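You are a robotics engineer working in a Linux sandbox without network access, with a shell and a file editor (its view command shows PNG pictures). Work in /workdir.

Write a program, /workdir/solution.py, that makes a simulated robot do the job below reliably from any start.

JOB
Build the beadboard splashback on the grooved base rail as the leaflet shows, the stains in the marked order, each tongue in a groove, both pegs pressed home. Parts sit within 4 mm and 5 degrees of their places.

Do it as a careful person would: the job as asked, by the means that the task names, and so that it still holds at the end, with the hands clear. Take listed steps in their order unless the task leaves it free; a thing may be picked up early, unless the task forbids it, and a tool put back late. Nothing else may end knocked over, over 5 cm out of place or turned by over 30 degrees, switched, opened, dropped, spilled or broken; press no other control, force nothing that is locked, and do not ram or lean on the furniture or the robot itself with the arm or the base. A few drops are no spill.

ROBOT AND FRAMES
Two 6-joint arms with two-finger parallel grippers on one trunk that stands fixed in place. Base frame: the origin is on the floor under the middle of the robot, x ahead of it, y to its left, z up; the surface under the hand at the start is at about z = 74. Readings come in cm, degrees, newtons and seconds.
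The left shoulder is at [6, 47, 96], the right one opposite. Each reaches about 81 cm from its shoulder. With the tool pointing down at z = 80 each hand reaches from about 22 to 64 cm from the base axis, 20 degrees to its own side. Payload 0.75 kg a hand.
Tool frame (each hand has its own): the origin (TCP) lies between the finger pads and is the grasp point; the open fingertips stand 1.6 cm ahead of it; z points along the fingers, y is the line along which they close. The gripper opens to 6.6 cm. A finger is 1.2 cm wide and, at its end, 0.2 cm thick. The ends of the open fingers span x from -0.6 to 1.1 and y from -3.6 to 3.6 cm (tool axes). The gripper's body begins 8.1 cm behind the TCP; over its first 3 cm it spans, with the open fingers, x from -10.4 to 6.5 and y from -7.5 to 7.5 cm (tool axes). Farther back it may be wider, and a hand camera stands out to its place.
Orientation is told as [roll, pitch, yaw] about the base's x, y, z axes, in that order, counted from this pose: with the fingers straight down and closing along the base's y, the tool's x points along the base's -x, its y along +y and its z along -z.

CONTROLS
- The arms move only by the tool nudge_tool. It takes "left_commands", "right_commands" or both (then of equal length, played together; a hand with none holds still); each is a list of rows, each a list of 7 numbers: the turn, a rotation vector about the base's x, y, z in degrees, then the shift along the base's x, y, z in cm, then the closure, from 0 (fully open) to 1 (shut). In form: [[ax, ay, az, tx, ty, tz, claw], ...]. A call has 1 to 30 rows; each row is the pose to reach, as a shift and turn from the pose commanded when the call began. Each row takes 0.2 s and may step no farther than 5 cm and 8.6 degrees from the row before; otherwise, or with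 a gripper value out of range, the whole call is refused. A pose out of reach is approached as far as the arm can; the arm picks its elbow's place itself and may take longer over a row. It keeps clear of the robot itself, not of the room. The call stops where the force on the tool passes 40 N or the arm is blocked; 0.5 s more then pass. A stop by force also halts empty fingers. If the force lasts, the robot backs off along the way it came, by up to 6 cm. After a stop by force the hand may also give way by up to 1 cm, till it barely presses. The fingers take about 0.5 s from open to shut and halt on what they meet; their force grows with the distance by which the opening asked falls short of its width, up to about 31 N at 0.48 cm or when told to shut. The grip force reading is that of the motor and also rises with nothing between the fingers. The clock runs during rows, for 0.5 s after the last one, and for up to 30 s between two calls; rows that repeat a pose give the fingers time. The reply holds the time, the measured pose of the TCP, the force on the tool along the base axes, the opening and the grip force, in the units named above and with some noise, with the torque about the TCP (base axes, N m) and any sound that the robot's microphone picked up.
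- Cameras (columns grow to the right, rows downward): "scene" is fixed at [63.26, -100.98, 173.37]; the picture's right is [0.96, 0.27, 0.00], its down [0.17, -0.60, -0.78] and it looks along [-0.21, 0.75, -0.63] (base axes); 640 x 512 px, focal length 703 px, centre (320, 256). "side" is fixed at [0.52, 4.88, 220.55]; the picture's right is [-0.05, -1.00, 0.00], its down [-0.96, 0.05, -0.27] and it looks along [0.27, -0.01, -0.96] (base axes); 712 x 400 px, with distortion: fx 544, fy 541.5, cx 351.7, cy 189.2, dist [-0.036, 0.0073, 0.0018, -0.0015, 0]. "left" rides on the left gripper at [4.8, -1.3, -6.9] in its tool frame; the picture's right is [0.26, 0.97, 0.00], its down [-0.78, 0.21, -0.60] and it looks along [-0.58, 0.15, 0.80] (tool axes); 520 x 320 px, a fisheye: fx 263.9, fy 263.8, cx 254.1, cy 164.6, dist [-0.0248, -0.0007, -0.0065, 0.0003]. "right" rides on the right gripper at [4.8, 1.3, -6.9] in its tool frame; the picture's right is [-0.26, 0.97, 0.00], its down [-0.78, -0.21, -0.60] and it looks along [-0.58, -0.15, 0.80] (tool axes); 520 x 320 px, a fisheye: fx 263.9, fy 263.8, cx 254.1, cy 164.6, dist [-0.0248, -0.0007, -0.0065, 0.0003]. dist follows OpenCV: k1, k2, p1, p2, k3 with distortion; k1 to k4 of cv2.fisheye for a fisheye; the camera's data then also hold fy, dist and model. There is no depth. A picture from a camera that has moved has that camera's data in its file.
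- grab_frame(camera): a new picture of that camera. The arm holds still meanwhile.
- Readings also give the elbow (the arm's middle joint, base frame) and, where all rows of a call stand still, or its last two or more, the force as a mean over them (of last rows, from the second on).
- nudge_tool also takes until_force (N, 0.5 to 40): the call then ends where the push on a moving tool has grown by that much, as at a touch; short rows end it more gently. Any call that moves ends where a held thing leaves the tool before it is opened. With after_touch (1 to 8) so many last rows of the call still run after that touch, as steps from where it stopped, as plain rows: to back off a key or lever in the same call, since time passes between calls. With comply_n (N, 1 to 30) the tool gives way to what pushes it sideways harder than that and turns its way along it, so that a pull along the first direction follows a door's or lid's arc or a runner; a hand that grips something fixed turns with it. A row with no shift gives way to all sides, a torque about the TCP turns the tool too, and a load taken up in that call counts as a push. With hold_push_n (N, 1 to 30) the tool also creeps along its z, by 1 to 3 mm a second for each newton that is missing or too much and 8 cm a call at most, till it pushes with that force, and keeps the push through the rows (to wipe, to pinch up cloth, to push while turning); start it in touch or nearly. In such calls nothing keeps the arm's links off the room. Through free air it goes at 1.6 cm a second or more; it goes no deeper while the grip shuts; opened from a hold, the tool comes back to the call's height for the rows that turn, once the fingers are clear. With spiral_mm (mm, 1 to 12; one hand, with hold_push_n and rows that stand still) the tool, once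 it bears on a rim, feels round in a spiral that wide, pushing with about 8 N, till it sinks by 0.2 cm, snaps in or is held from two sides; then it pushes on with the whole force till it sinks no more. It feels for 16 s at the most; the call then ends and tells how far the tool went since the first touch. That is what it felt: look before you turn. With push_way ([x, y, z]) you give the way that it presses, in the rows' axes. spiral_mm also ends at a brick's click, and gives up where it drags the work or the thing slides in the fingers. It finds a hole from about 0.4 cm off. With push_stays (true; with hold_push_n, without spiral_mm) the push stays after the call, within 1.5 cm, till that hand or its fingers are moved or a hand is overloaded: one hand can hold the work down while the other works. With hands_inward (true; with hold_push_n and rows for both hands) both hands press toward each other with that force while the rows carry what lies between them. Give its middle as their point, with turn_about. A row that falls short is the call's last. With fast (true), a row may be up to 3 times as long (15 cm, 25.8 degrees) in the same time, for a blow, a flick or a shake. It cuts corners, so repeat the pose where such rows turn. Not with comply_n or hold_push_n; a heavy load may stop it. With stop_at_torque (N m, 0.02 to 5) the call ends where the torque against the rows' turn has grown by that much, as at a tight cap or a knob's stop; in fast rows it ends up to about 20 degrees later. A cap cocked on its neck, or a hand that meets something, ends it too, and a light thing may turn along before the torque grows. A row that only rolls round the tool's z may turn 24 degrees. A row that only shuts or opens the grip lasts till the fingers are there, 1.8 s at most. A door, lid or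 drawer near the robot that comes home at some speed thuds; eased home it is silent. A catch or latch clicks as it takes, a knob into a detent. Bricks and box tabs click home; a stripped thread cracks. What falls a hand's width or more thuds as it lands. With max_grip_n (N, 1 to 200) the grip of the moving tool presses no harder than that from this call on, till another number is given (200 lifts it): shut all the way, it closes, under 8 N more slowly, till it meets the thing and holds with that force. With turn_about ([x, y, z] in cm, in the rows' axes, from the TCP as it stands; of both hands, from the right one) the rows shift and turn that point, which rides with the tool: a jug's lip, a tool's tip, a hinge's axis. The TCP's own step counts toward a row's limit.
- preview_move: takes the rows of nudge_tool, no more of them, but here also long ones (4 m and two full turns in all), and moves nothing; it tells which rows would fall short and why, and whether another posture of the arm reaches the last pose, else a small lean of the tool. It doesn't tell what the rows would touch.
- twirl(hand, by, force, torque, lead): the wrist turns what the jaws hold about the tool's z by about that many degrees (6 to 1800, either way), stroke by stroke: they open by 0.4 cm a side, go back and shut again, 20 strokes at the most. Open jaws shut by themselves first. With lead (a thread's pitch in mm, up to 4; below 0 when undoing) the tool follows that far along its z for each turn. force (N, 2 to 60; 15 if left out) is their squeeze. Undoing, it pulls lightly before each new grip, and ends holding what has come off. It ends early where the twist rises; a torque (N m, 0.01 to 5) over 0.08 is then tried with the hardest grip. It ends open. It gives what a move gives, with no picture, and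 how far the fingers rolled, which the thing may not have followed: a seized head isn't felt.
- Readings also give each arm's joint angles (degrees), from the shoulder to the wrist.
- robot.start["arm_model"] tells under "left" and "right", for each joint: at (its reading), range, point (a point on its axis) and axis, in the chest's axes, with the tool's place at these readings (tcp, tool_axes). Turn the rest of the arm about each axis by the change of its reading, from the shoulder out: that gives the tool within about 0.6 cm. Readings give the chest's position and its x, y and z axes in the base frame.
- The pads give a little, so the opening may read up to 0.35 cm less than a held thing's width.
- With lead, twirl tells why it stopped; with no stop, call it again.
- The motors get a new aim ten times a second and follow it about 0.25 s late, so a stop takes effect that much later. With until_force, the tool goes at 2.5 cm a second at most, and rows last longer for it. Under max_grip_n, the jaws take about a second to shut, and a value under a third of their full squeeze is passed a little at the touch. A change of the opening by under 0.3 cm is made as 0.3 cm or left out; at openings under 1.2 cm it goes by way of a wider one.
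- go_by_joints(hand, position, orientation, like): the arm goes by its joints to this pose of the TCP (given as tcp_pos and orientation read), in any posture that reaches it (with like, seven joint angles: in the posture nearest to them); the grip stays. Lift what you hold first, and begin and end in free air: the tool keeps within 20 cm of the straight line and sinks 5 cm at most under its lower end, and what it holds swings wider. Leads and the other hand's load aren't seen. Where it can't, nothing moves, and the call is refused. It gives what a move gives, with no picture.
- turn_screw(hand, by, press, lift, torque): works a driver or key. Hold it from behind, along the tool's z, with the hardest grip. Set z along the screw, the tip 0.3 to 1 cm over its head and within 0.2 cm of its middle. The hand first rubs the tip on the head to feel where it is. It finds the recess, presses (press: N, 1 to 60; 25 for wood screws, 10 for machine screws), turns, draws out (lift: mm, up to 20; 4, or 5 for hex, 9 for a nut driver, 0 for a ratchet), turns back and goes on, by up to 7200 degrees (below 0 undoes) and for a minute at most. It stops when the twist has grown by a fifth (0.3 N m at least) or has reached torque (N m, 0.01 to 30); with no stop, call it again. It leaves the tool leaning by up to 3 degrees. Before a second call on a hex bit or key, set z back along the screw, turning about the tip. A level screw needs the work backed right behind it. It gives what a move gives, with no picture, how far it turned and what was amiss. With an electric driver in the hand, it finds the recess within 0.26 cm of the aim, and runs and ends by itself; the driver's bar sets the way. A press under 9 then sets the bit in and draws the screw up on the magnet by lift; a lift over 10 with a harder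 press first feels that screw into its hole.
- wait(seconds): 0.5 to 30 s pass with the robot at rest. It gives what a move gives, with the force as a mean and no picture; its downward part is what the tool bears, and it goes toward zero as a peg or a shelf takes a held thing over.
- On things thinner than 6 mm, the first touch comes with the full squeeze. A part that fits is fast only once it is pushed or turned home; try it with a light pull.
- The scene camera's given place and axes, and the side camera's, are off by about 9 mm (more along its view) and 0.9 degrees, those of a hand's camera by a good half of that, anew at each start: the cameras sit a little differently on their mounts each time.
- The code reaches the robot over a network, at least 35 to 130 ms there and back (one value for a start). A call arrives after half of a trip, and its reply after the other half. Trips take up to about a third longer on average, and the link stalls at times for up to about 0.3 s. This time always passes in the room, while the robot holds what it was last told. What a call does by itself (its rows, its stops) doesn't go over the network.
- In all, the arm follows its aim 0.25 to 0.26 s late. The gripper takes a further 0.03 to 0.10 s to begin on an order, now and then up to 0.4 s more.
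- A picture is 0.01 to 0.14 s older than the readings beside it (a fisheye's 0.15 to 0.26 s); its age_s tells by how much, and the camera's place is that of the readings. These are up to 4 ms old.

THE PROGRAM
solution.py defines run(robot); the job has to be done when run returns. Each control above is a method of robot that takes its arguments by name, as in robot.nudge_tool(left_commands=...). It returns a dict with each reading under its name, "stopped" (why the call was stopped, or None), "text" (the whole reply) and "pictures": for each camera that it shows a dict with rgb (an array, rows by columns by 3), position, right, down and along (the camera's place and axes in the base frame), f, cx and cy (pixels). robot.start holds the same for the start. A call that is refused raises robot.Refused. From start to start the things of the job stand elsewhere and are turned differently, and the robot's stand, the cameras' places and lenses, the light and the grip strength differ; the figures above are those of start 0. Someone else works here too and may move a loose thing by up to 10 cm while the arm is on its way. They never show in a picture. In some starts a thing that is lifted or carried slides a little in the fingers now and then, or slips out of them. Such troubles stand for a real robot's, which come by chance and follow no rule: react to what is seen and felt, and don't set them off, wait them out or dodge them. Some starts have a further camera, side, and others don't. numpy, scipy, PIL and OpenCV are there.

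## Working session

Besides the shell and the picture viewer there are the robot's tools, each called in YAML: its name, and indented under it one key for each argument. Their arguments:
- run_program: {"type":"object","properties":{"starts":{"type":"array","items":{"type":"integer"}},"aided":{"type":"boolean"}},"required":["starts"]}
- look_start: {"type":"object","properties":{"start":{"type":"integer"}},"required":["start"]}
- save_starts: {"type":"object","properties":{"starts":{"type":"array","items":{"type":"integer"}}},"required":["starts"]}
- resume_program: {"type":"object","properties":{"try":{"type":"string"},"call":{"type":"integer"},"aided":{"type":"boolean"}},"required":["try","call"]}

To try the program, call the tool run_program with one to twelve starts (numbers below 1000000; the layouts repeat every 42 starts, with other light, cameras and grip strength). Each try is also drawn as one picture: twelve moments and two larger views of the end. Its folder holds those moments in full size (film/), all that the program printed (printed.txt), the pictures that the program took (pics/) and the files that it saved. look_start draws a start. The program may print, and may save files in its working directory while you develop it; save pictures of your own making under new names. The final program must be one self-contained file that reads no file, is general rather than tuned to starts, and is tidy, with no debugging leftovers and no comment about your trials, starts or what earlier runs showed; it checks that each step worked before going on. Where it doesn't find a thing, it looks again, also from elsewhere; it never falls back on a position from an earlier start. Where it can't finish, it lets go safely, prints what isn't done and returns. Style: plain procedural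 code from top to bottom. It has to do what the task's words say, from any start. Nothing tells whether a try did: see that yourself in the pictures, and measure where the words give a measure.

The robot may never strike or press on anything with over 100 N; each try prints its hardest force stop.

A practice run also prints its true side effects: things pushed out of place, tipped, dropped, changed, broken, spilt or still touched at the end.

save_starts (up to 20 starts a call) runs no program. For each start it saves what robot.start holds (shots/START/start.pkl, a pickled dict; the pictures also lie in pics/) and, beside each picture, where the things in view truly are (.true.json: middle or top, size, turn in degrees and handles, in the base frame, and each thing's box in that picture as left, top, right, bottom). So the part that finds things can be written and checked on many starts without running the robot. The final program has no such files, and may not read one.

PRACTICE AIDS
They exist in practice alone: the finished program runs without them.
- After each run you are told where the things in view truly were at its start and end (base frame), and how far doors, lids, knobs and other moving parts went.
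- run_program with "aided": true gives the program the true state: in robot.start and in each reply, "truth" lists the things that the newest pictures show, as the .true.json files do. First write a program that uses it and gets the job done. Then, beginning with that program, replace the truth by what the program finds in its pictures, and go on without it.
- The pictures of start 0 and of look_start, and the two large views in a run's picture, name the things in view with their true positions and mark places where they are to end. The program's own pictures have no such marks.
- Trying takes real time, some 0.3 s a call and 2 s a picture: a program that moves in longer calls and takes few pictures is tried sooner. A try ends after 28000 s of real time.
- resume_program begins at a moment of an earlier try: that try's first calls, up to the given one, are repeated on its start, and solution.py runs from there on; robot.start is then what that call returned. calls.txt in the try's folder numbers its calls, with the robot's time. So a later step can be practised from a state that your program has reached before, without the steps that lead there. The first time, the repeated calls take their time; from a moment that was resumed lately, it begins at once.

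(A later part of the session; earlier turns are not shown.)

```bash
cd /workdir; cat src/p8_find.py src/pc_main.py dev/full.py
```

```text
# ---------------------------------------------------------------- finding things

def place_fixture(T):
    """Enters the rail and the racks, with a board in each slot of the racks, at T."""
    state.things = []
    state.fixture = add_thing("fixture", T, "fixed")
    for x, y in RACK_SLOTS:
        add_thing("board", in_panel(x, y, 8.5), "rack")


def find_fixture(shots):
    """Finds the rail and the racks in the pictures of the fixed cameras."""
    middle = shift(52, 0, TABLE) @ spin(2, -np.pi / 2)
    place_fixture(middle)
    tops = np.concatenate([grid(np.arange(a[0] + 1, b[0], 1.7), np.arange(a[1] + 0.8, b[1], 1.4), [b[2]])
                           for a, b in SHAPES["fixture"].boxes])
    around = grid(np.arange(-46, 46.1, 1.7), np.arange(-25, 9.1, 1.7), [0])
    apart = np.min([np.maximum(a - around, around - b)[:, :2].max(1) for a, b in SHAPES["fixture"].boxes], 0)
    around = around[(apart > 0.8) & (apart < 5)]
    probes = []
    for shot in shots:
        eye = shot.T[:3, 3]
        bare = around[np.isinf(first_hit(eye, apply(middle, around) - eye, state.things))]
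        probes.append((shot, cv2.GaussianBlur(shot.wood, (0, 0), 1.5), np.r_[tops, bare],
                       np.r_[np.full(len(tops), 1 / len(tops)), np.full(len(bare), -1 / len(bare))]))
    best = np.zeros(3)
    for steps in ((np.arange(-20, 21, 2), np.arange(-24, 25, 2), np.arange(-15, 16, 5)),
                  (np.arange(-2, 2.1, 0.5), np.arange(-2, 2.1, 0.5), np.arange(-4, 4.1, 1))):
        guesses = best + grid(*steps)
        poses = middle @ spin(2, guesses[:, 2] * DEG)
        poses[:, :2, 3] += guesses[:, :2]
        scores = np.concatenate([sum(sample(wood, pixels(shot, apply(part, points))) @ signs
                                     for shot, wood, points, signs in probes)
                                 for part in np.array_split(poses, 16)])
        best = guesses[scores.argmax()]
    place_fixture(poses[scores.argmax()])
    fit = fit_outline(shots[:1], state.fixture, state.fixture, spread_of(middle, (0.7, 0.7, 0.001), (0.001, 0.001, 1.5)))
    place_fixture(state.fixture.T)
    return scores.max() / len(shots), fit.share


CELL = 0.2
MAP_X, MAP_Y = np.arange(-54, 54, CELL), np.arange(-28, 42, CELL)
POST_PRINT = [(-1.9, 1.9, -7.85, 5.35), (-1.2, 1.2, -8.85, 8.85)]
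FOOTPRINTS = {"leaflet": [(-21, 21, 0, 12)], "cap": [(-26.5, 26.5, -1.8, 1.8)], "tongued post": POST_PRINT,
              "grooved post": POST_PRINT, "board": [(-2.3, 2.3, -8, 8)],
              "peg": [(-0.8, 0.8, -1.9, -0.7), (-0.35, 0.35, -0.7, 1.8)]}
LYING = spin(0, np.pi / 2)
ON_FACE = [shift(z=1.3) @ LYING @ spin(2, a) for a in (0, np.pi)]
ON_EDGE = [shift(z=1.8) @ LYING @ spin(2, a) for a in (np.pi / 2, -np.pi / 2)]
RESTING = {"cap": [shift(z=1.1)], "peg": [shift(z=0.8) @ LYING],
           "grooved post": [ON_FACE[0], ON_EDGE[0]], "tongued post": [T @ shift(-0.1) for T in ON_FACE] + ON_EDGE[:1],
           "board": [shift(z=-0.7) @ T for T in ON_FACE]}


def table_map(shots):
    """The table from above, just over its top: 1 where all pictures show some unknown thing, 0 where it is bare."""
    points = apply(state.fixture.T, grid(MAP_X, MAP_Y, [0.85]))
    filled, views = np.ones(len(points), np.float32), np.zeros(len(points))
    for shot in shots:
        uv = pixels(shot, points)
        seen = sample(shot.usable * ~cover(shot, obstacles(), 0.15), uv) > 0
        seen &= (points - shot.T[:3, 3]) @ shot.T[:3, 2] > 1
        filled[seen] = np.minimum(filled, sample(shot.solid, uv))[seen]
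        views += seen
    return np.minimum(filled, 0.3 + 0.35 * views).astype(np.float32).reshape(len(MAP_X), len(MAP_Y))


def likely_places(filled, kind, count):
    """The places and turns (with scores) at which the kind's footprint matches the map best."""
    prints = np.array(FOOTPRINTS[kind], float)
    half = int(np.hypot(abs(prints[:, :2]).max(), abs(prints[:, 2:]).max()) / CELL) + 7
    cells = grid(*2 * [np.arange(-half, half + 1) * CELL], [0])
    best, turns = np.full(filled.shape, -1.0), np.zeros(filled.shape)
    for turn in {"leaflet": np.arange(-45, 46, 3), "cap": np.arange(-90, 90, 2)}.get(kind, np.arange(0, 360, 5)) * DEG:
        x, y, _ = apply(spin(2, -turn), cells).T
        apart = np.min([np.maximum.reduce([x0 - x, x - x1, y0 - y, y - y1]) for x0, x1, y0, y1 in prints], 0)
        inside, ring = apart < -0.05, (apart > 0.15) & (apart < 0.9) & ((y < 8) | (kind != "leaflet"))
        kernel = (inside / inside.sum() - ring / ring.sum()).reshape(2 * half + 1, -1).astype(np.float32)
        scores = cv2.filter2D(filled, -1, kernel, borderType=cv2.BORDER_CONSTANT)
        turns[scores > best], best = turn, np.maximum(best, scores)
    places = []
    for _ in range(count):
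        i, j = np.unravel_index(best.argmax(), best.shape)
        places.append((in_panel(MAP_X[i], MAP_Y[j]) @ spin(2, turns[i, j]), best[i, j]))
        best[max(0, i - 12):i + 13, max(0, j - 12):j + 13] = -1
    return [(T, score) for T, score in places if score > 0.35]


def nearest_shots(shots, thing, count=6):
    """The closest pictures that show most of the thing."""
    points = apply(thing.T, thing.shape.skin)
    return sorted(shots, key=lambda s: norm(s.T[:3, 3] - thing.T[:3, 3]) / (in_view(s, points).mean() ** 2 + 0.01))[:count]


def find_on_table(shots, thing):
    """Looks in the pictures for a lost thing that lies on the table; tells whether it was found."""
    found = []
    for place, score in likely_places(table_map(shots), thing.kind, 3):
        for resting in RESTING[thing.kind]:
            thing.T = place @ resting
            doubt = spread_of(place, (0.25, 0.25, 0.03), (0.2, 0.2, 4 if thing.kind == "peg" else 1.2))
            fit = fit_outline(nearest_shots(shots, thing), thing, thing, doubt)
            found.append((fit.share + 0.3 * score, fit.share, thing.T))
    _, share, T = max(found, key=lambda entry: entry[0], default=(0, 0, thing.T))
    if share > 0.45:
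        thing.T, thing.where = T, "table"
    return share > 0.45


def best_view(shots, faces, subject):
    """The picture that shows one of the faces (points and normal) largest: pixels a square cm, picture, points seen."""
    views = []
    for shot in shots:
        eye = shot.T[:3, 3]
        for points, normal in faces:
            seen = in_view(shot, points) & (first_hit(eye, points - eye, obstacles(subject)) > 0.995)
            sizes = shot.lens["f"] ** 2 * ((eye - points) @ normal) / norm(eye - points, axis=1) ** 3
            views.append((sizes.mean() * seen.mean() ** 3, shot, points[seen]))
    return max(views, key=lambda view: view[0])


def clear_view(shots, faces, subject, toward):
    """A picture that shows one of the faces well, and the points seen; takes further pictures where there is none."""
    target = faces[0][0].mean(0)
    for aside in (0, -0.6, 0.6, None):
        size, shot, points = best_view(shots, faces, subject)
        if size > 12:
            return shot, points
        if aside is not None:
            shots.append(look_at(nearer_arm(target), target, np.add(toward, (aside, 0, 0)), 24, subject))
    raise GiveUp("a stain cannot be seen")


def colour_at(shot, points):
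    """Brightness, red to green and green to blue, as logarithms."""
    red, green, blue = np.log(np.median(sample(shot.rgb, pixels(shot, points)), 0) / shot.level + 0.02)
    return np.array([green, red - green, green - blue])


STAINS = {"bare": (0.65, 0.09, 0.18), "honey": (0.27, 0.35, 0.59), "walnut": (-0.4, 0.33, 0.25)}


def mark_colour(shots, index):
    """The colour of a mark on the rail's front, in the light in which the rail's own wood looks bare."""
    patch = apply(in_panel(board_x(index)), grid((-2.3, -0.6, -0.1, 0.4, 2.1), [-2.25], (2.2, 2.5, 2.8)))
    shot, points = clear_view(shots, [(patch, -state.fixture.T[:3, 1])], None, (0, -1, 0.9))
    on_mark = norm(points - patch.mean(0), axis=1) < 1
    return colour_at(shot, points[on_mark]) - colour_at(shot, points[~on_mark]) + STAINS["bare"]


def board_colour(shots, board):
    faces = [(apply(board.T, grid((-1.5, -0.2, 1), [0.6 * side], np.linspace(3.5, 7, 5))), side * board.T[:3, 1]) for side in (-1, 1)]
    return colour_at(*clear_view(shots, faces, board, (0, -0.6, 1)))


def match_stains(shots):
    """Gives each board the stain that it has, and returns the stains that the marks ask for, from left to right."""
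    boards, stains = things_of("board"), np.array(list(STAINS.values()))
    wanted, offered = (norm((np.array(colours)[:, None] - stains) * (weight, 1.5, 1.2), axis=2) ** 2 for colours, weight in (
        ([mark_colour(shots, index) for index in range(BOARD_COUNT)], 0.5), ([board_colour(shots, b) for b in boards], 0.25)))
    unlike = wanted[:, None] + offered[None]
    marks = []
    for mark, board in zip(*linear_sum_assignment(unlike.min(2))):
        boards[board].stain = list(STAINS)[unlike[mark, board].argmin()]
        marks.append(boards[board].stain)
    return marks


def groove_shade(shot, thing, side):
    """How much darker the middle of one narrow side (side is -1 or 1 along the thing's x) is than its lips."""
    edge, lip = -side * thing.shape.boxes[0, 0, 0], 0.7 * thing.shape.boxes[0, 1, 1]
    lines = np.array([apply(thing.T, grid([edge], [y], np.arange(-5, 7, 0.5))) for y in (-lip, lip, -0.1, 0, 0.1)])
    eye = shot.T[:3, 3]
    seen = in_view(shot, lines).all(0) & (first_hit(eye, lines[3] - eye, obstacles(thing)) > 1)
    light = np.log(sample(shot.features[..., 0], pixels(shot, lines)) + 10)
    return np.median((light[:2].min(0) - light[2:].min(0))[seen]) if seen.sum() > 5 else 0.0


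def find_hole(shots, near):
    """The frame near, moved to the middle of the dark hole in the cap's top; None if the pictures show none."""
    steps = np.arange(-1.5, 1.51, 0.05)
    points = apply(near, grid(steps, steps, [0]))
    light = np.zeros(len(points))
    for shot in shots:
        grey, seen = sample(shot.features[..., 0], pixels(shot, points)), in_view(shot, points, for_edges=True)
        if seen.mean() > 0.5:
            light = np.maximum(light, seen * np.minimum(grey / np.percentile(grey[seen], 70), 1))
    dark = cv2.GaussianBlur(np.where(light > 0, 1 - light, 0).reshape(len(steps), -1), (0, 0), 4)[12:-12, 12:-12]
    i, j = np.unravel_index(dark.argmax(), dark.shape)
    return near @ shift(steps[12 + i], steps[12 + j]) if dark.max() > 0.25 else None


# ---------------------------------------------------------------- the job

def look_closely(thing, toward):
    """A close picture of a lying thing from the side that toward (in the base's axes) points to."""
    shot = look_at(nearer_arm(thing.T[:3, 3]), thing.T[:3, 3], state.fixture.T[:3, :3].T @ toward, 18, thing)
    confirm([shot], thing, lying_doubts(thing))
    return shot


def settle_groove(thing):
    """Looks for the groove in the narrow sides of a lying post or board, turns its pose to suit, and tells if it saw one."""
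    front = -np.sign(thing.T[:3, 0] @ (1, 0, -2))
    for side in (front, -front):
        seen = groove_shade(look_closely(thing, side * thing.T[:3, 0] + 1.1 * UP), thing, side) > 0.15
        if seen:
            break
    thing.T = thing.T @ spin(2, np.pi * (side > 0))
    return seen


def settle_tongue(post):
    """Turns the pose of the lying tongued post so that the tongue is on the side where pictures from above show it."""
    along = post.T[:3, 2]
    turn_to_fit([look_closely(post, UP + slant * along) for slant in (-0.5, 0.1)], post, lying_doubts(post)[0])


def search(thing):
    """Finds a lost thing: around where it was last seen, else all over the table."""
    last = thing.T[:3, 3] * (1, 1, 0) + TABLE * UP
    arm = nearer_arm(last)
    rest(other(arm))
    shots = [look_at(arm, last, toward, 30) for toward in ((-0.6, -0.3, 1), (0.6, -0.3, 1), (0, 0.3, 1))]
    if not find_on_table(shots, thing) and not find_on_table(shots + look_over_table(), thing):
        raise Setback(f"the {thing.kind} is nowhere to be seen")
    if thing.kind in ("grooved post", "board"):
        settle_groove(thing)
    if thing.kind == "tongued post":
        settle_tongue(thing)


def recover(thing):
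    """After a setback: frees the hands of what they do not hold firmly, and has the thing looked for if need be."""
    holders = [arm for arm in state.arms if arm.held]
    if any(abs(arm.width - arm.grasp.thickness + 0.1) > 0.5 for arm in holders):
        holders[0].held.where = "lost"
        for arm in holders:
            arm.held = None
    for arm in state.arms:
        if not arm.held:
            set_fingers([arm], max(arm.opening, 3))
            rest(arm)
    if thing.where == "table":
        thing.where = "lost"


def attempt(action, thing, *details):
    """Does one step of the job with a thing, beginning it anew after a setback."""
    for tried in range(8):
        try:
            if tried:
                recover(thing)
            for lost in lost_things():
                search(lost)
            return action(thing, *details)
        except (Setback, state.robot.Refused) as setback:
            reason = str(setback)
    raise GiveUp(reason)


def take_stock():
    """Finds everything on the table, and returns the stains that the rail's marks ask for."""
    pictures = state.robot.start["pictures"]
    find_fixture([make_shot(pictures[name], grey_gains(pictures[name]["rgb"])) for name in ("scene", "side") if name in pictures])
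    shots = survey()
    for place, score in likely_places(table_map(shots), "leaflet", 1):
        add_thing("leaflet", place @ spin(0, -30 * DEG), "fixed")
    for kind in ("cap", "grooved post", "grooved post", "peg", "peg"):
        find_on_table(shots, add_thing(kind, in_panel(0, -12), "lost"))
    marks = match_stains(shots)
    posts = sorted(things_of("grooved post"), key=lambda post: post.T[1, 3])
    tongued = next((mate for post, mate in zip(posts, posts[::-1]) if attempt(settle_groove, post)), None)
    if tongued is None:
        raise GiveUp("neither post shows a groove")
    tongued.kind, tongued.shape = "tongued post", SHAPES["tongued post"]
    attempt(settle_tongue, tongued)
    return marks


def next_board(stain, index):
    """The board of this stain that is handiest for this place: from the rack on its side, from the front."""
    boards = [board for board in things_of("board") if board.where == "rack" and board.stain == stain]
    if not boards:
        raise GiveUp(f"there is no {stain} board left")
    return min(boards, key=lambda board: abs(board.T[1, 3] - in_panel(board_x(index))[1, 3]) + board.T[0, 3])


def ready_cap(cap):
    if cap_grasps(cap, cap_way(cap.T), once_built(cap))[1] > 8:
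        park_cap(cap)


def ready_peg(peg):
    """Brings the peg to the front of the rail, if the standing panel would keep the hands from it."""
    if pick_costs(peg, once_built(peg)).min() < 1.5 and (inv(state.fixture.T) @ peg.T)[1, 3] < 0:
        return
    if pick_costs(peg, obstacles(peg)).min() >= 4:
        board = min((each for each in things_of("board") if each.where == "rack"),
                    key=lambda each: abs(each.T[1, 3] - 3 * peg.T[1, 3]) + 2 * each.T[0, 3])
        slot = board.T
        attempt(sweep_peg, board, peg)
        if board.where != "rack":
            attempt(rack_again, board, slot)
    park_peg(peg)


def build(open_steps):
    """Builds the splashback in the leaflet's order, striking each step off the list once it is checked."""
    marks = take_stock()
    cap = things_of("cap")[0]
    state.things.sort(key=lambda thing: -thing.T[1, 3])
    attempt(ready_cap, cap)
    for peg in things_of("peg"):
        attempt(ready_peg, peg)
    attempt(stand_post, things_of("tongued post")[0], -1)
    open_steps.pop(0)
    for index, stain in enumerate(marks):
        attempt(set_board, next_board(stain, index), index)
        open_steps.pop(0)
    attempt(stand_post, things_of("grooved post")[0], 1)
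    open_steps.pop(0)
    attempt(put_cap, cap)
    open_steps.pop(0)
    for peg in things_of("peg"):
        attempt(set_peg, peg)
        open_steps.pop(0)


def run(robot):
    state.robot = robot
    state.arms = [make_arm(robot.start, name) for name in ("left", "right")]
    for arm in state.arms:
        begin_calibration(arm, robot.start["pictures"][arm.name])
    open_steps = ["left post", *(f"board {n + 1}" for n in range(BOARD_COUNT)), "right post", "cap", "left peg", "right peg"]
    try:
        build(open_steps)
        print("The splashback is built.")
    except (GiveUp, Setback, robot.Refused) as reason:
        print(f"Not done: {', '.join(open_steps)} ({reason}).")
    for arm in state.arms:
        rest(arm)
import traceback as _tb
def _d(x):
    if hasattr(x,'kind'): return f'{x.kind}{"/"+x.stain if getattr(x,"stain",None) else ""}@{apply(inv(state.fixture.T),x.T[:3,3]).round(1)}'
    if hasattr(x,'shoulder'): return x.name
    if isinstance(x,list) and x and hasattr(x[0],'shoulder'): return '+'.join(a.name for a in x)
    return x if np.isscalar(x) else '.'
def logged(name):
    f=globals()[name]
    def g(*a,**k):
        say('>',name,*[_d(x) for x in a])
        try: return f(*a,**k)
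        except Exception as e:
            if not getattr(e,'told',0): e.told=1; DEV.bad=getattr(DEV,'bad',[])+[f'{DEV.t:.0f}s {e}']; say('  !!',name,type(e).__name__,e,[f'{x.name}:{x.lineno}' for x in _tb.extract_tb(e.__traceback__)[1:]])
            raise
    g.__name__=name; globals()[name]=g
for _n in 'stand_post set_board put_cap set_peg park_cap park_post park_peg sweep_peg rack_again search recover hand_over pick_up press_down push_board take_peg start_peg settle_groove settle_tongue lay_down'.split(): logged(_n)
_att=attempt
DEV.depth=0; DEV.step=0
def attempt(action,thing,*d):
    if DEV.depth==0: DEV.step+=1; save_state(f's{DEV.step:02d}')
    DEV.depth+=1
    try: return _att(action,thing,*d)
    finally: DEV.depth-=1
_stock=take_stock
def take_stock():
    m=_stock(); say('marks',m); say('things',*[_d(t)+':'+t.where for t in state.things]); state.marks=m; return m
_insp=inspect
def inspect(t,g,s):
    r=_insp(t,g,s); say('inspect',t.kind,np.array(r)); return r
_ttf=turn_to_fit
def turn_to_fit(*a): r=_ttf(*a); say('turned',r); return r
_ig=is_gone
def is_gone(s,t):
    r=_ig(s,t)
    if r: say('GONE',_d(t),dump(s,[t],'gone'))
    return r
_fot=find_on_table
def find_on_table(s,t):
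    q=DEV.quiet; DEV.quiet=True; r=_fot(s,t); DEV.quiet=q; say('find',_d(t),r,[dump(x,[t],'found') for x in nearest_shots(s,t,1)]); return r
_gs=groove_shade
def groove_shade(s,t,side):
    r=_gs(s,t,side); say('groove',side,r,dump(s,[t],'groove')); return r
_sf=set_fingers
def set_fingers(arms,o):
    e=[gap(tool_pose(a),aimed_pose(a))*D6 for a in arms]; ch=arms[0].opening!=o; _sf(arms,o)
    if o==0 and ch and arms[0].width>.05: say('  shut',*e,[a.width for a in arms])
_fr=find_route
def find_route(arm,goal):
    p=_fr(arm,goal)
    if p is None: say('  no route',arm.name,arm.joints/DEG,goal/DEG,free_way(arm,np.array([arm.joints,goal])))
    else:
        c=free_way(arm,p)
        if c.min()<.4: say('  tight',arm.name,len(p),c[:12],c[-4:])
    return p
_fo=follow
def follow(arms,way):
    r=_fo(arms,way); say('  follow',r,*[gap(tool_pose(a)@a.grip,way[0])*D6 for a in arms],arms[0].wrench[:3]); return r
_fh=find_hole
def find_hole(s,n):
    r=_fh(s,n); say('  hole',None if r is None else P6(r,n)[:2]); return r
_pk_=poke
def poke(arm,T,way,*a):
    _st=straight; out=[]
    def f(*b,**k): r=_st(*b,**k); out.append(gap(tool_pose(arm),T)[:3]@way); out.append(-arm.wrench[:3]@way); return r
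    globals()['straight']=f
    try: _pk_(arm,T,way,*a)
    finally: globals()['straight']=_st; say('  poke',arm.name,np.array(out))
_run=run
def run(robot):
    t0=time.process_time()
    try: _run(Spy(robot))
    finally: say('end cpu',time.process_time()-t0); print(str(getattr(DEV,'bad',[]))[:500])
```

```bash
cd /workdir; cat runs/022_start0/log.txt | cut -c1-220; cat dev/hooks.py; grep -n "stop" runs/022_start0/calls.txt | tail -5
```

```text
[1197s c484] saved s01
[1197s c484] > set_peg peg@[ -8.2 -19.8   0.8]
[1197s c484] > take_peg peg@[ -8.2 -19.8   0.8] left
[1203s c485] > pick_up left peg@[ -8.2 -19.8   0.8] .
[1209s c488] fit peg table [1] 0.61 L44 [ 0.1  -0.    0.04  0.19 -4.21 -0.18]
[1214s c491]   shut [-0.13  0.22  0.12  0.55  0.25 -0.14] [1.45]
[1216s c492] > start_peg peg@[ -8.  -19.8   5.1] left
[1234s c498] fit peg hand [2, 3] 0.52 L63 [-0.02 -0.11 -0.13 -2.68 -0.2  -0.01]
[1234s c498] fit peg hand [4, 5] 0.57 L64 [-0.02 -0.18 -0.18 -2.13  0.1   0.01]
[1234s c498]   hole [-0.1  -0.05]
[1240s c501]   follow False [ 0.05 -0.07  0.64 -0.24 -0.81  0.02] [-0.7 -1.   7.8]
[1240s c503] fit peg hand [6, 7] 0.53 L47 [-0.07  0.06 -0.08 -1.54 -0.25 -0.02]
[1240s c503] fit peg hand [8, 9] 0.62 L43 [ -0.07  -0.03   0.02 -13.17  -0.12   0.06]
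[1244s c505] > press_down peg@[-24.   -0.   20.6] . 1.2
[1257s c510]   poke left [-1.38  6.4  -0.62 16.8  -2.65 -4.9 ]
[1263s c513] fit peg panel [10] 0.31 L25 [-0.06 -0.01  0.14  0.12 -0.03  0.  ]
[1263s c513] fit peg panel [11] 0.78 L33 [-0.06 -0.11  0.76  2.99  0.85  0.02]
[1263s c513] inspect peg [0.13 0.76 3.1 ]
[1263s c513] > press_down peg@[-23.9   0.1  19.9] . 1.6
[1277s c518]   poke left [-0.92  3.8   0.05 15.3  -2.44 -5.1 ]
[1283s c521] fit peg panel [12] 0.95 L19 [-0.1  -0.01 -0.01  0.05 -0.14  0.  ]
[1283s c521] inspect peg [ 0.1  -0.01  0.14]
[1283s c521] saved s02
[1283s c521] > set_peg peg@[  8.4 -24.5   0.8]
[1283s c521] > take_peg peg@[  8.4 -24.5   0.8] right
[1290s c522] > pick_up right peg@[  8.4 -24.5   0.8] .
[1295s c525] fit peg table [13] 0.63 L46 [-0.03 -0.   -0.01  0.67 -0.99  0.69]
[1300s c528]   shut [-0.03  0.02  0.19  0.11 -0.02 -0.25] [1.45]
[1302s c529] > start_peg peg@[  8.5 -24.4   5.1] right
[1320s c534] fit peg hand [14, 15] 0.42 L76 [ 0.12  0.16 -0.03  2.12 -1.19 -0.25]
[1320s c534] fit peg hand [16, 17] 0.44 L76 [ 0.12  0.16 -0.03  1.94 -1.19 -0.26]
[1320s c534]   hole [-0.05  0.05]
[1325s c537]   follow False [ 0.19 -0.03  0.64  0.76 -0.71 -0.25] [1.5 0.6 7.8]
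[1325s c539] fit peg hand [18, 19] 0.46 L47 [-0.1  -0.03 -0.05 -0.82  0.88  0.2 ]
[1325s c539] fit peg hand [20, 21] 0.53 L48 [-0.1  -0.02 -0.04 -5.03  0.73  0.27]
[1330s c541] > press_down peg@[23.9  0.1 20.7] . 1.2
[1342s c546]   poke right [-1.3   6.7  -0.75 17.9  -2.36 -5.4 ]
[1355s c550] fit peg panel [22] 0.33 L13 [-0.14  0.03 -0.   -0.28 -0.14  0.  ]
[1355s c550] fit peg panel [23] 0.92 L20 [-0.51 -0.03  0.67  0.76 -1.6  -0.01]
[1355s c550] inspect peg [0.51 0.67 1.78]
[1355s c550] > press_down peg@[24.   0.5 19.8] . 1.6
[1374s c556]   poke right [-0.84  3.6  -0.03 17.3  -2.47 -4.6 ]
[1386s c560] fit peg panel [24] 0.98 L13 [-0.01  0.01 -0.08 -0.07 -0.04  0.  ]
[1386s c560] inspect peg [ 0.01 -0.08  0.08]
[1386s c561] lo(-25.0,0.3,19.1|131,0) to(-24.8,0.3,9.8|-90,0) ba(-20.8,0.3,10.6|-90,0) ho(-16.4,0.3,10.6|-90,0) ba(-12.0,0.3,10.6|-90,0) ho(-7.6,0.3,10.6|-90,0) wa(-3.2,0.3,10.6|-90,0) ca(-1.1,0.3,18.7|-90,0) wa(1.2,0.3,
# ---- development hooks
import pickle as _pk, os as _os
np.set_printoptions(precision=2,suppress=True,linewidth=220)
D6=np.r_[1,1,1,1/DEG,1/DEG,1/DEG]
DEV=Record(n=0,t=0,truth={},calls=0,fits=[],quiet=False)
def P6(T,ref): return untwist(inv(ref)@T)*D6
_LOG=open('log.txt','w')
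def say(*a): print(f'[{DEV.t:.0f}s c{DEV.calls}]',*a,flush=True,file=_LOG)
class Spy:
    def __init__(s,r): s.r=r; s.start=r.start; s.Refused=r.Refused; s.note(r.start)
    def note(s,r):
        DEV.t=r.get('t',DEV.t); DEV.last=r
        if 'truth' in r: DEV.tr=r['truth']
    def __getattr__(s,k):
        f=getattr(s.r,k)
        def g(*a,**kw):
            DEV.calls+=1; r=f(*a,**kw); s.note(r)
            if r.get('stopped'): say('STOP',r['stopped'])
            if any(w in r['text'] for w in('short','reach','itself','clear')): say('TEXT',[l for l in r['text'].split('\n') if ' ' in l.split(':')[0] and not l.startswith(('left_','right_','chest'))])
            if 'sound' in r: say('SOUND',r['sound'])
            return r
        return g
def truth_pose(x):
    n=x['name']; a=x['yaw']*DEG; c=x['centre']
    if 'board' in n: return 'board',shift(*c)@spin(2,a)
    if 'post' in n: return n,shift(*c)@spin(2,a)@spin(0,np.pi/2)@shift(-.2*(n[0]=='t'))
    if 'cap' in n: return 'cap',shift(*c)@spin(2,a)
    if 'peg' in n: return 'peg',shift(*c)@spin(2,a)@spin(0,np.pi/2)
    return None,None
def drawn(shot,things,sc=1.5):
    im=np.clip(shot.rgb[...,::-1],0,255).astype(np.uint8)
    im[shot.for_edges==0,0]=np.minimum(im[shot.for_edges==0,0].astype(int)+35,255)
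    im=cv2.resize(im,None,fx=sc,fy=sc,interpolation=cv2.INTER_CUBIC)
    for t in things:
        P,uv,n,plain,w=outline(shot,t)
        for u,s in zip(uv,plain): cv2.circle(im,tuple(int(x) for x in ((u+.5)*sc-.5)*16),10,(0,0,255) if t.kind=='fixture' else (0,255,0) if s else (255,80,0),-1,cv2.LINE_AA,4)
    return im
def dump(shot,things,tag):
    DEV.n+=1; im=drawn(shot,things); cv2.putText(im,f'{DEV.n} {tag}',(5,18),0,.55,(0,255,255),1,cv2.LINE_AA); cv2.imwrite(f'f{DEV.n:03d}.jpg',im,[1,88]); return DEV.n
_fit=fit_outline
def fit_outline(shots,thing,mover,cov):
    T0=mover.T.copy(); r=_fit(shots,thing,mover,cov)
    if mover is thing and thing.kind!='fixture' and not DEV.quiet:
        ns=[dump(s,[state.fixture,thing],f'{thing.kind} {r.share:.2f}') for s in shots]
        say('fit',thing.kind,thing.where,ns,f'{r.share:.2f} L{r.length:.0f}',P6(thing.T,T0))
    return r
def truth_near(thing):
    DEV.tr=[]; state.robot.grab_frame(camera='scene')
    c=[x for x in DEV.tr if thing.kind.split()[-1] in x['name']]
    if not c: return None
    x=min(c,key=lambda x:norm(x['centre']-thing.T[:3,3])); return apply(inv(state.fixture.T),x['centre']),x['yaw'],x['tilt']
def save_state(name):
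    r=state.robot; state.robot=None; _pk.dump((state,DEV.calls),open(name+'.pkl','wb')); state.robot=r; say('saved',name)
def load_state(path,robot):
    s,n=_pk.load(open(path,'rb')); vars(state).update(vars(s)); state.robot=Spy(robot); DEV.calls=n
def begin_aided(robot):
    state.robot=Spy(robot); st=robot.start
    state.arms=[make_arm(st,h) for h in('left','right')]
    for a in state.arms: begin_calibration(a,st['pictures'][a.name])
    s=int(_os.getcwd().split('start')[-1].split('_')[0])%42
    import json; tr=json.load(open(f'/workdir/shots/{s}/pics/000_side.true.json'))['things']
    b=np.array([x['centre'] for x in tr if 'board' in x['name']]); dx=round(b[:,0].min()-29.8); dy=round(b[:,1].max()-35.5)
    state.things=[]; state.fixture=add_thing('fixture',shift(49.5+dx,-1+dy,74)@spin(2,-np.pi/2),'fixed')
    for x in tr:
        k,T=truth_pose(x)
        if k: add_thing(k,T,'rack' if k=='board' else 'table').stain=x['name'].split()[0]
def report(arm,tag,ref):
    say(tag,'thing',P6(arm.held.T,ref) if arm.held else P6(tool_pose(arm),ref),'err',gap(tool_pose(arm),aimed_pose(arm))*D6,'F',arm.wrench[:3],'w',arm.width)
ORDER='bare honey bare honey walnut walnut honey bare honey bare'.split()
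def pick_board(i):
    c=[b for b in state.things if b.kind=='board' and b.where=='rack' and b.stain==ORDER[i]]
    return min(c,key=lambda b:(np.sign(apply(inv(state.fixture.T),b.T[:3,3])[0])*(1 if i<5 else -1),b.T[0,3]))
def panel_truth():
    DEV.tr=[]; state.robot.grab_frame(camera='scene'); o=[]
    for x in DEV.tr:
        p=apply(inv(state.fixture.T),x['centre'])
        if abs(p[1])<2.5 and abs(p[0])<28: o.append((round(p[0],1),round(p[1],1),round(p[2],1),x['name'][:2],x['yaw'],x['tilt']))
    return ' '.join(f'{n}({a},{b},{c}|{y:.0f},{t})' for a,b,c,n,y,t in sorted(o))
```

View /workdir/runs/022_start0/film.png

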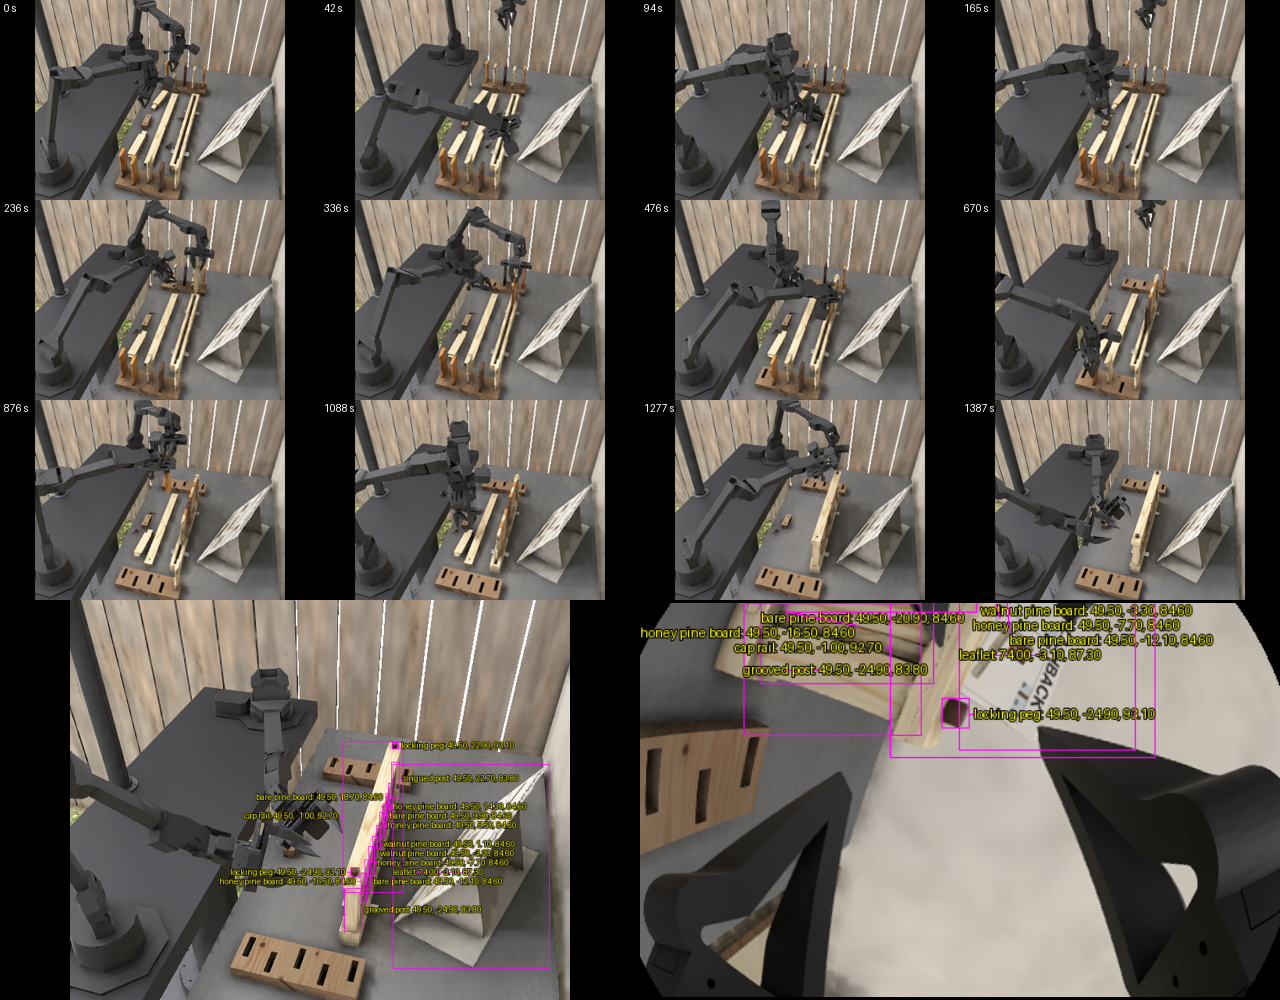

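```bash
cd /workdir; cat dev/ed.py; cat dev/mock.py; cat dev/mockall.sh; grep -n -B12 -A6 "STOP" runs/021_start3/log.txt | cut -c1-200 | head -60
```

```text
def sub(p,old,new):
    p='/workdir/'+p; s=open(p).read(); assert s.count(old)==1,(p,s.count(old),old[:60]); open(p,'w').write(s.replace(old,new))
def span(p,a,b,new):
    p='/workdir/'+p; s=open(p).read(); i=s.index(a); j=s.index(b,i+1) if b else len(s); open(p,'w').write(s[:i]+new+s[j:])
exec(open('/workdir/dev/common.py').read())
import os
LOG=[]; N=Record(calls=0,shots=0)
def send(arms,paths,touching=False,**o):
    N.calls+=1
    for a,p in zip(arms,paths):
        if not np.isfinite(p).all(): raise Setback('a pose is out of reach')
        assert len(p)<=30
        a.joints=a.aim=p[-1]
        a.width=a.opening if a.opening>0 else (a.want if a.want else 0)
        if a.opening>0: a.want=None
    for a in state.arms:
        if a.held: a.held.T=tool_pose(a)@a.grip
    return {'stopped':None}
_close=close_on
def close_on(arms,thing,grasps,d):
    global set_fingers
    sf=set_fingers
    def f(ar,o):
        for a,g in zip(arms,grasps): a.want=g.thickness-.1
        sf(ar,o)
    set_fingers=f
    try: _close(arms,thing,grasps,d)
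    finally: set_fingers=sf
    LOG.append(''.join(a.name[0] for a in arms))
def take_shot(arm): N.shots+=1; return None
def refit(*a,**k): return 1
def find_hole(*a): return None
def groove_shade(s,t,side): return 1 if side<0 else 0
def search(thing):
    if thing.kind=='peg' and thing.T[2,3]>80:
        T=thing.T; w=N.way; d=unit(w[1,:3,3]-w[2,:3,3]); n=T[:3,1]*np.sign(T[:3,1]@d); c=T[:3,3]+1.4*n
        if n@d<.9: c=T[:3,3]-2.4*T[:3,0]+2*n
        thing.T=shift(c[0],c[1],74.8)@spin(2,np.random.uniform(0,6.28))@LYING; LOG.append(f'sw{apply(inv(state.fixture.T),c)[:2].round()}')
    thing.where='table'
_ho=hold_over
def hold_over(arm,way): N.way=way; _ho(arm,way)
def take_stock(): return 'bare honey bare honey walnut walnut honey bare honey bare'.split()
_rec=recover
def recover(t): LOG.append('!'+str(LAST[0])[:45]+'!'); _rec(t)
LAST=[None]
def wrap(name):
    f=globals()[name]
    def g(*a,**k):
        LOG.append({'stand_post':'|P','set_board':'|','put_cap':'|C','set_peg':'|G','park_cap':'parkC','park_peg':'parkG','park_post':'parkP','sweep_peg':'SW','rack_again':'RA'}[name])
        try: return f(*a,**k)
        except Setback as e:
            LAST[0]=e
            if os.environ.get('TB'): import traceback; traceback.print_exc(); sys.exit()
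            raise
    globals()[name]=g
for n in('stand_post','set_board','put_cap','set_peg','park_cap','park_post','park_peg','sweep_peg','rack_again'): wrap(n)
_li=lower_in
def lower_in(arm,way):
    if arm.held.kind=='board':
        g=((inv(state.fixture.T)@way[0])[0,3]-board_x(sum(b.where=='panel' for b in things_of('board'))))
        if g>2: LOG.append(f'g{g:.0f}')
    _li(arm,way)
class R: Refused=KeyError
def peg_axis_fix(s):
    rs=np.random.default_rng(s+int(os.environ.get('SEED',0)))
    for p in things_of('peg'): p.T=shift(*p.T[:3,3])@spin(2,rs.uniform(0,6.28))@LYING
    l=[x for x in truth_of(s) if x['name']=='leaflet']
    for c in('scene','left','right'):
        l+=[x for x in json.load(open(f'/workdir/shots/{s}/pics/000_{c}.true.json'))['things'] if x['name']=='leaflet']
    if l: add_thing('leaflet',shift(*l[0]['centre'][:2],74)@spin(2,l[0]['yaw']*DEG)@shift(y=-9.65)@spin(0,-30*DEG),'fixed')
def all_truth(s):
    out=[]
    for c in('side','scene','left','right'):
        for x in json.load(open(f'/workdir/shots/{s}/pics/000_{c}.true.json'))['things']:
            if not any(y['centre']==x['centre'] for y in out): out.append(x)
    return out
truth_of=all_truth
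if __name__=='__main__':
  for s in map(int,sys.argv[1:]):
    d=fake_world(s); peg_axis_fix(s); state.robot=R; LOG.clear(); N.calls=N.shots=0; t0=time.time()
    for a in state.arms: a.want=None
    steps=list(range(15))
    try: build(steps); r='OK'
    except (GiveUp,Setback) as e: r=f'FAIL {steps[:1]} {e}'
    print(s,d,r,' '.join(LOG).replace(' |','|').replace('| ','|')[:330],N.calls,N.shots,f'{time.time()-t0:.0f}s',flush=True)
export OMP_NUM_THREADS=1 OPENBLAS_NUM_THREADS=1
cd /workdir; echo "$@" | tr ' ' '\n' | xargs -P2 -n1 python3 dev/mock.py 2>&1
68-[321s c146] > set_board board/bare@[-34.1  -2.9   8.5] 2
69-[321s c146] > pick_up left board/bare@[-34.1  -2.9   8.5] .
70-[338s c150] fit board rack [40] 0.86 L26 [0.07 0.03 0.   0.23 0.02 0.1 ]
71-[357s c158] fit board hand [41, 42] 0.66 L91 [-0.15  0.04 -0.    0.29  0.17 -0.58]
72-[364s c163] fit board hand [43] 0.70 L52 [ 0.02  0.   -0.   -0.01  0.29 -0.05]
73-[367s c165] > push_board board/bare@[-9.5  0.1 10.6] . 0.5
74-[385s c172] fit board panel [44] 0.95 L91 [ 0.06 -0.06  0.08  0.37 -0.19  0.  ]
75-[385s c172] inspect board [0.09 0.08 0.42]
76-[385s c172] saved s10
77-[385s c172] > set_board board/honey@[ 34.5 -19.7   8.5] 3
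78-[392s c173] > pick_up right board/honey@[ 34.5 -19.7   8.5] .
79-[399s c176] fit board rack [45] 0.80 L53 [ 0.05 -0.06 -0.   -0.5   0.07  0.3 ]
80:[406s c180] STOP stopped in row 5 (right hand): the held thing left the tool; the commanded pose is now the measured one
81-[406s c180]   !! pick_up Setback the board slipped out of the fingers ['pick_up:1440', 'straight:856', 'glide:817', 'send:795']
82-[406s c180] > recover board/honey@[ 34.5 -19.7  13.1]
83-[413s c183] > search board/honey@[ 34.5 -19.7  13.1]
84-[425s c189] find board/honey@[ 30.7 -26.1   0.6] False [46]
85-[479s c215] find board/honey@[-0.  39.6  0.6] True [47]
86-[479s c215] > settle_groove board/honey@[-0.  39.6  0.6]
```

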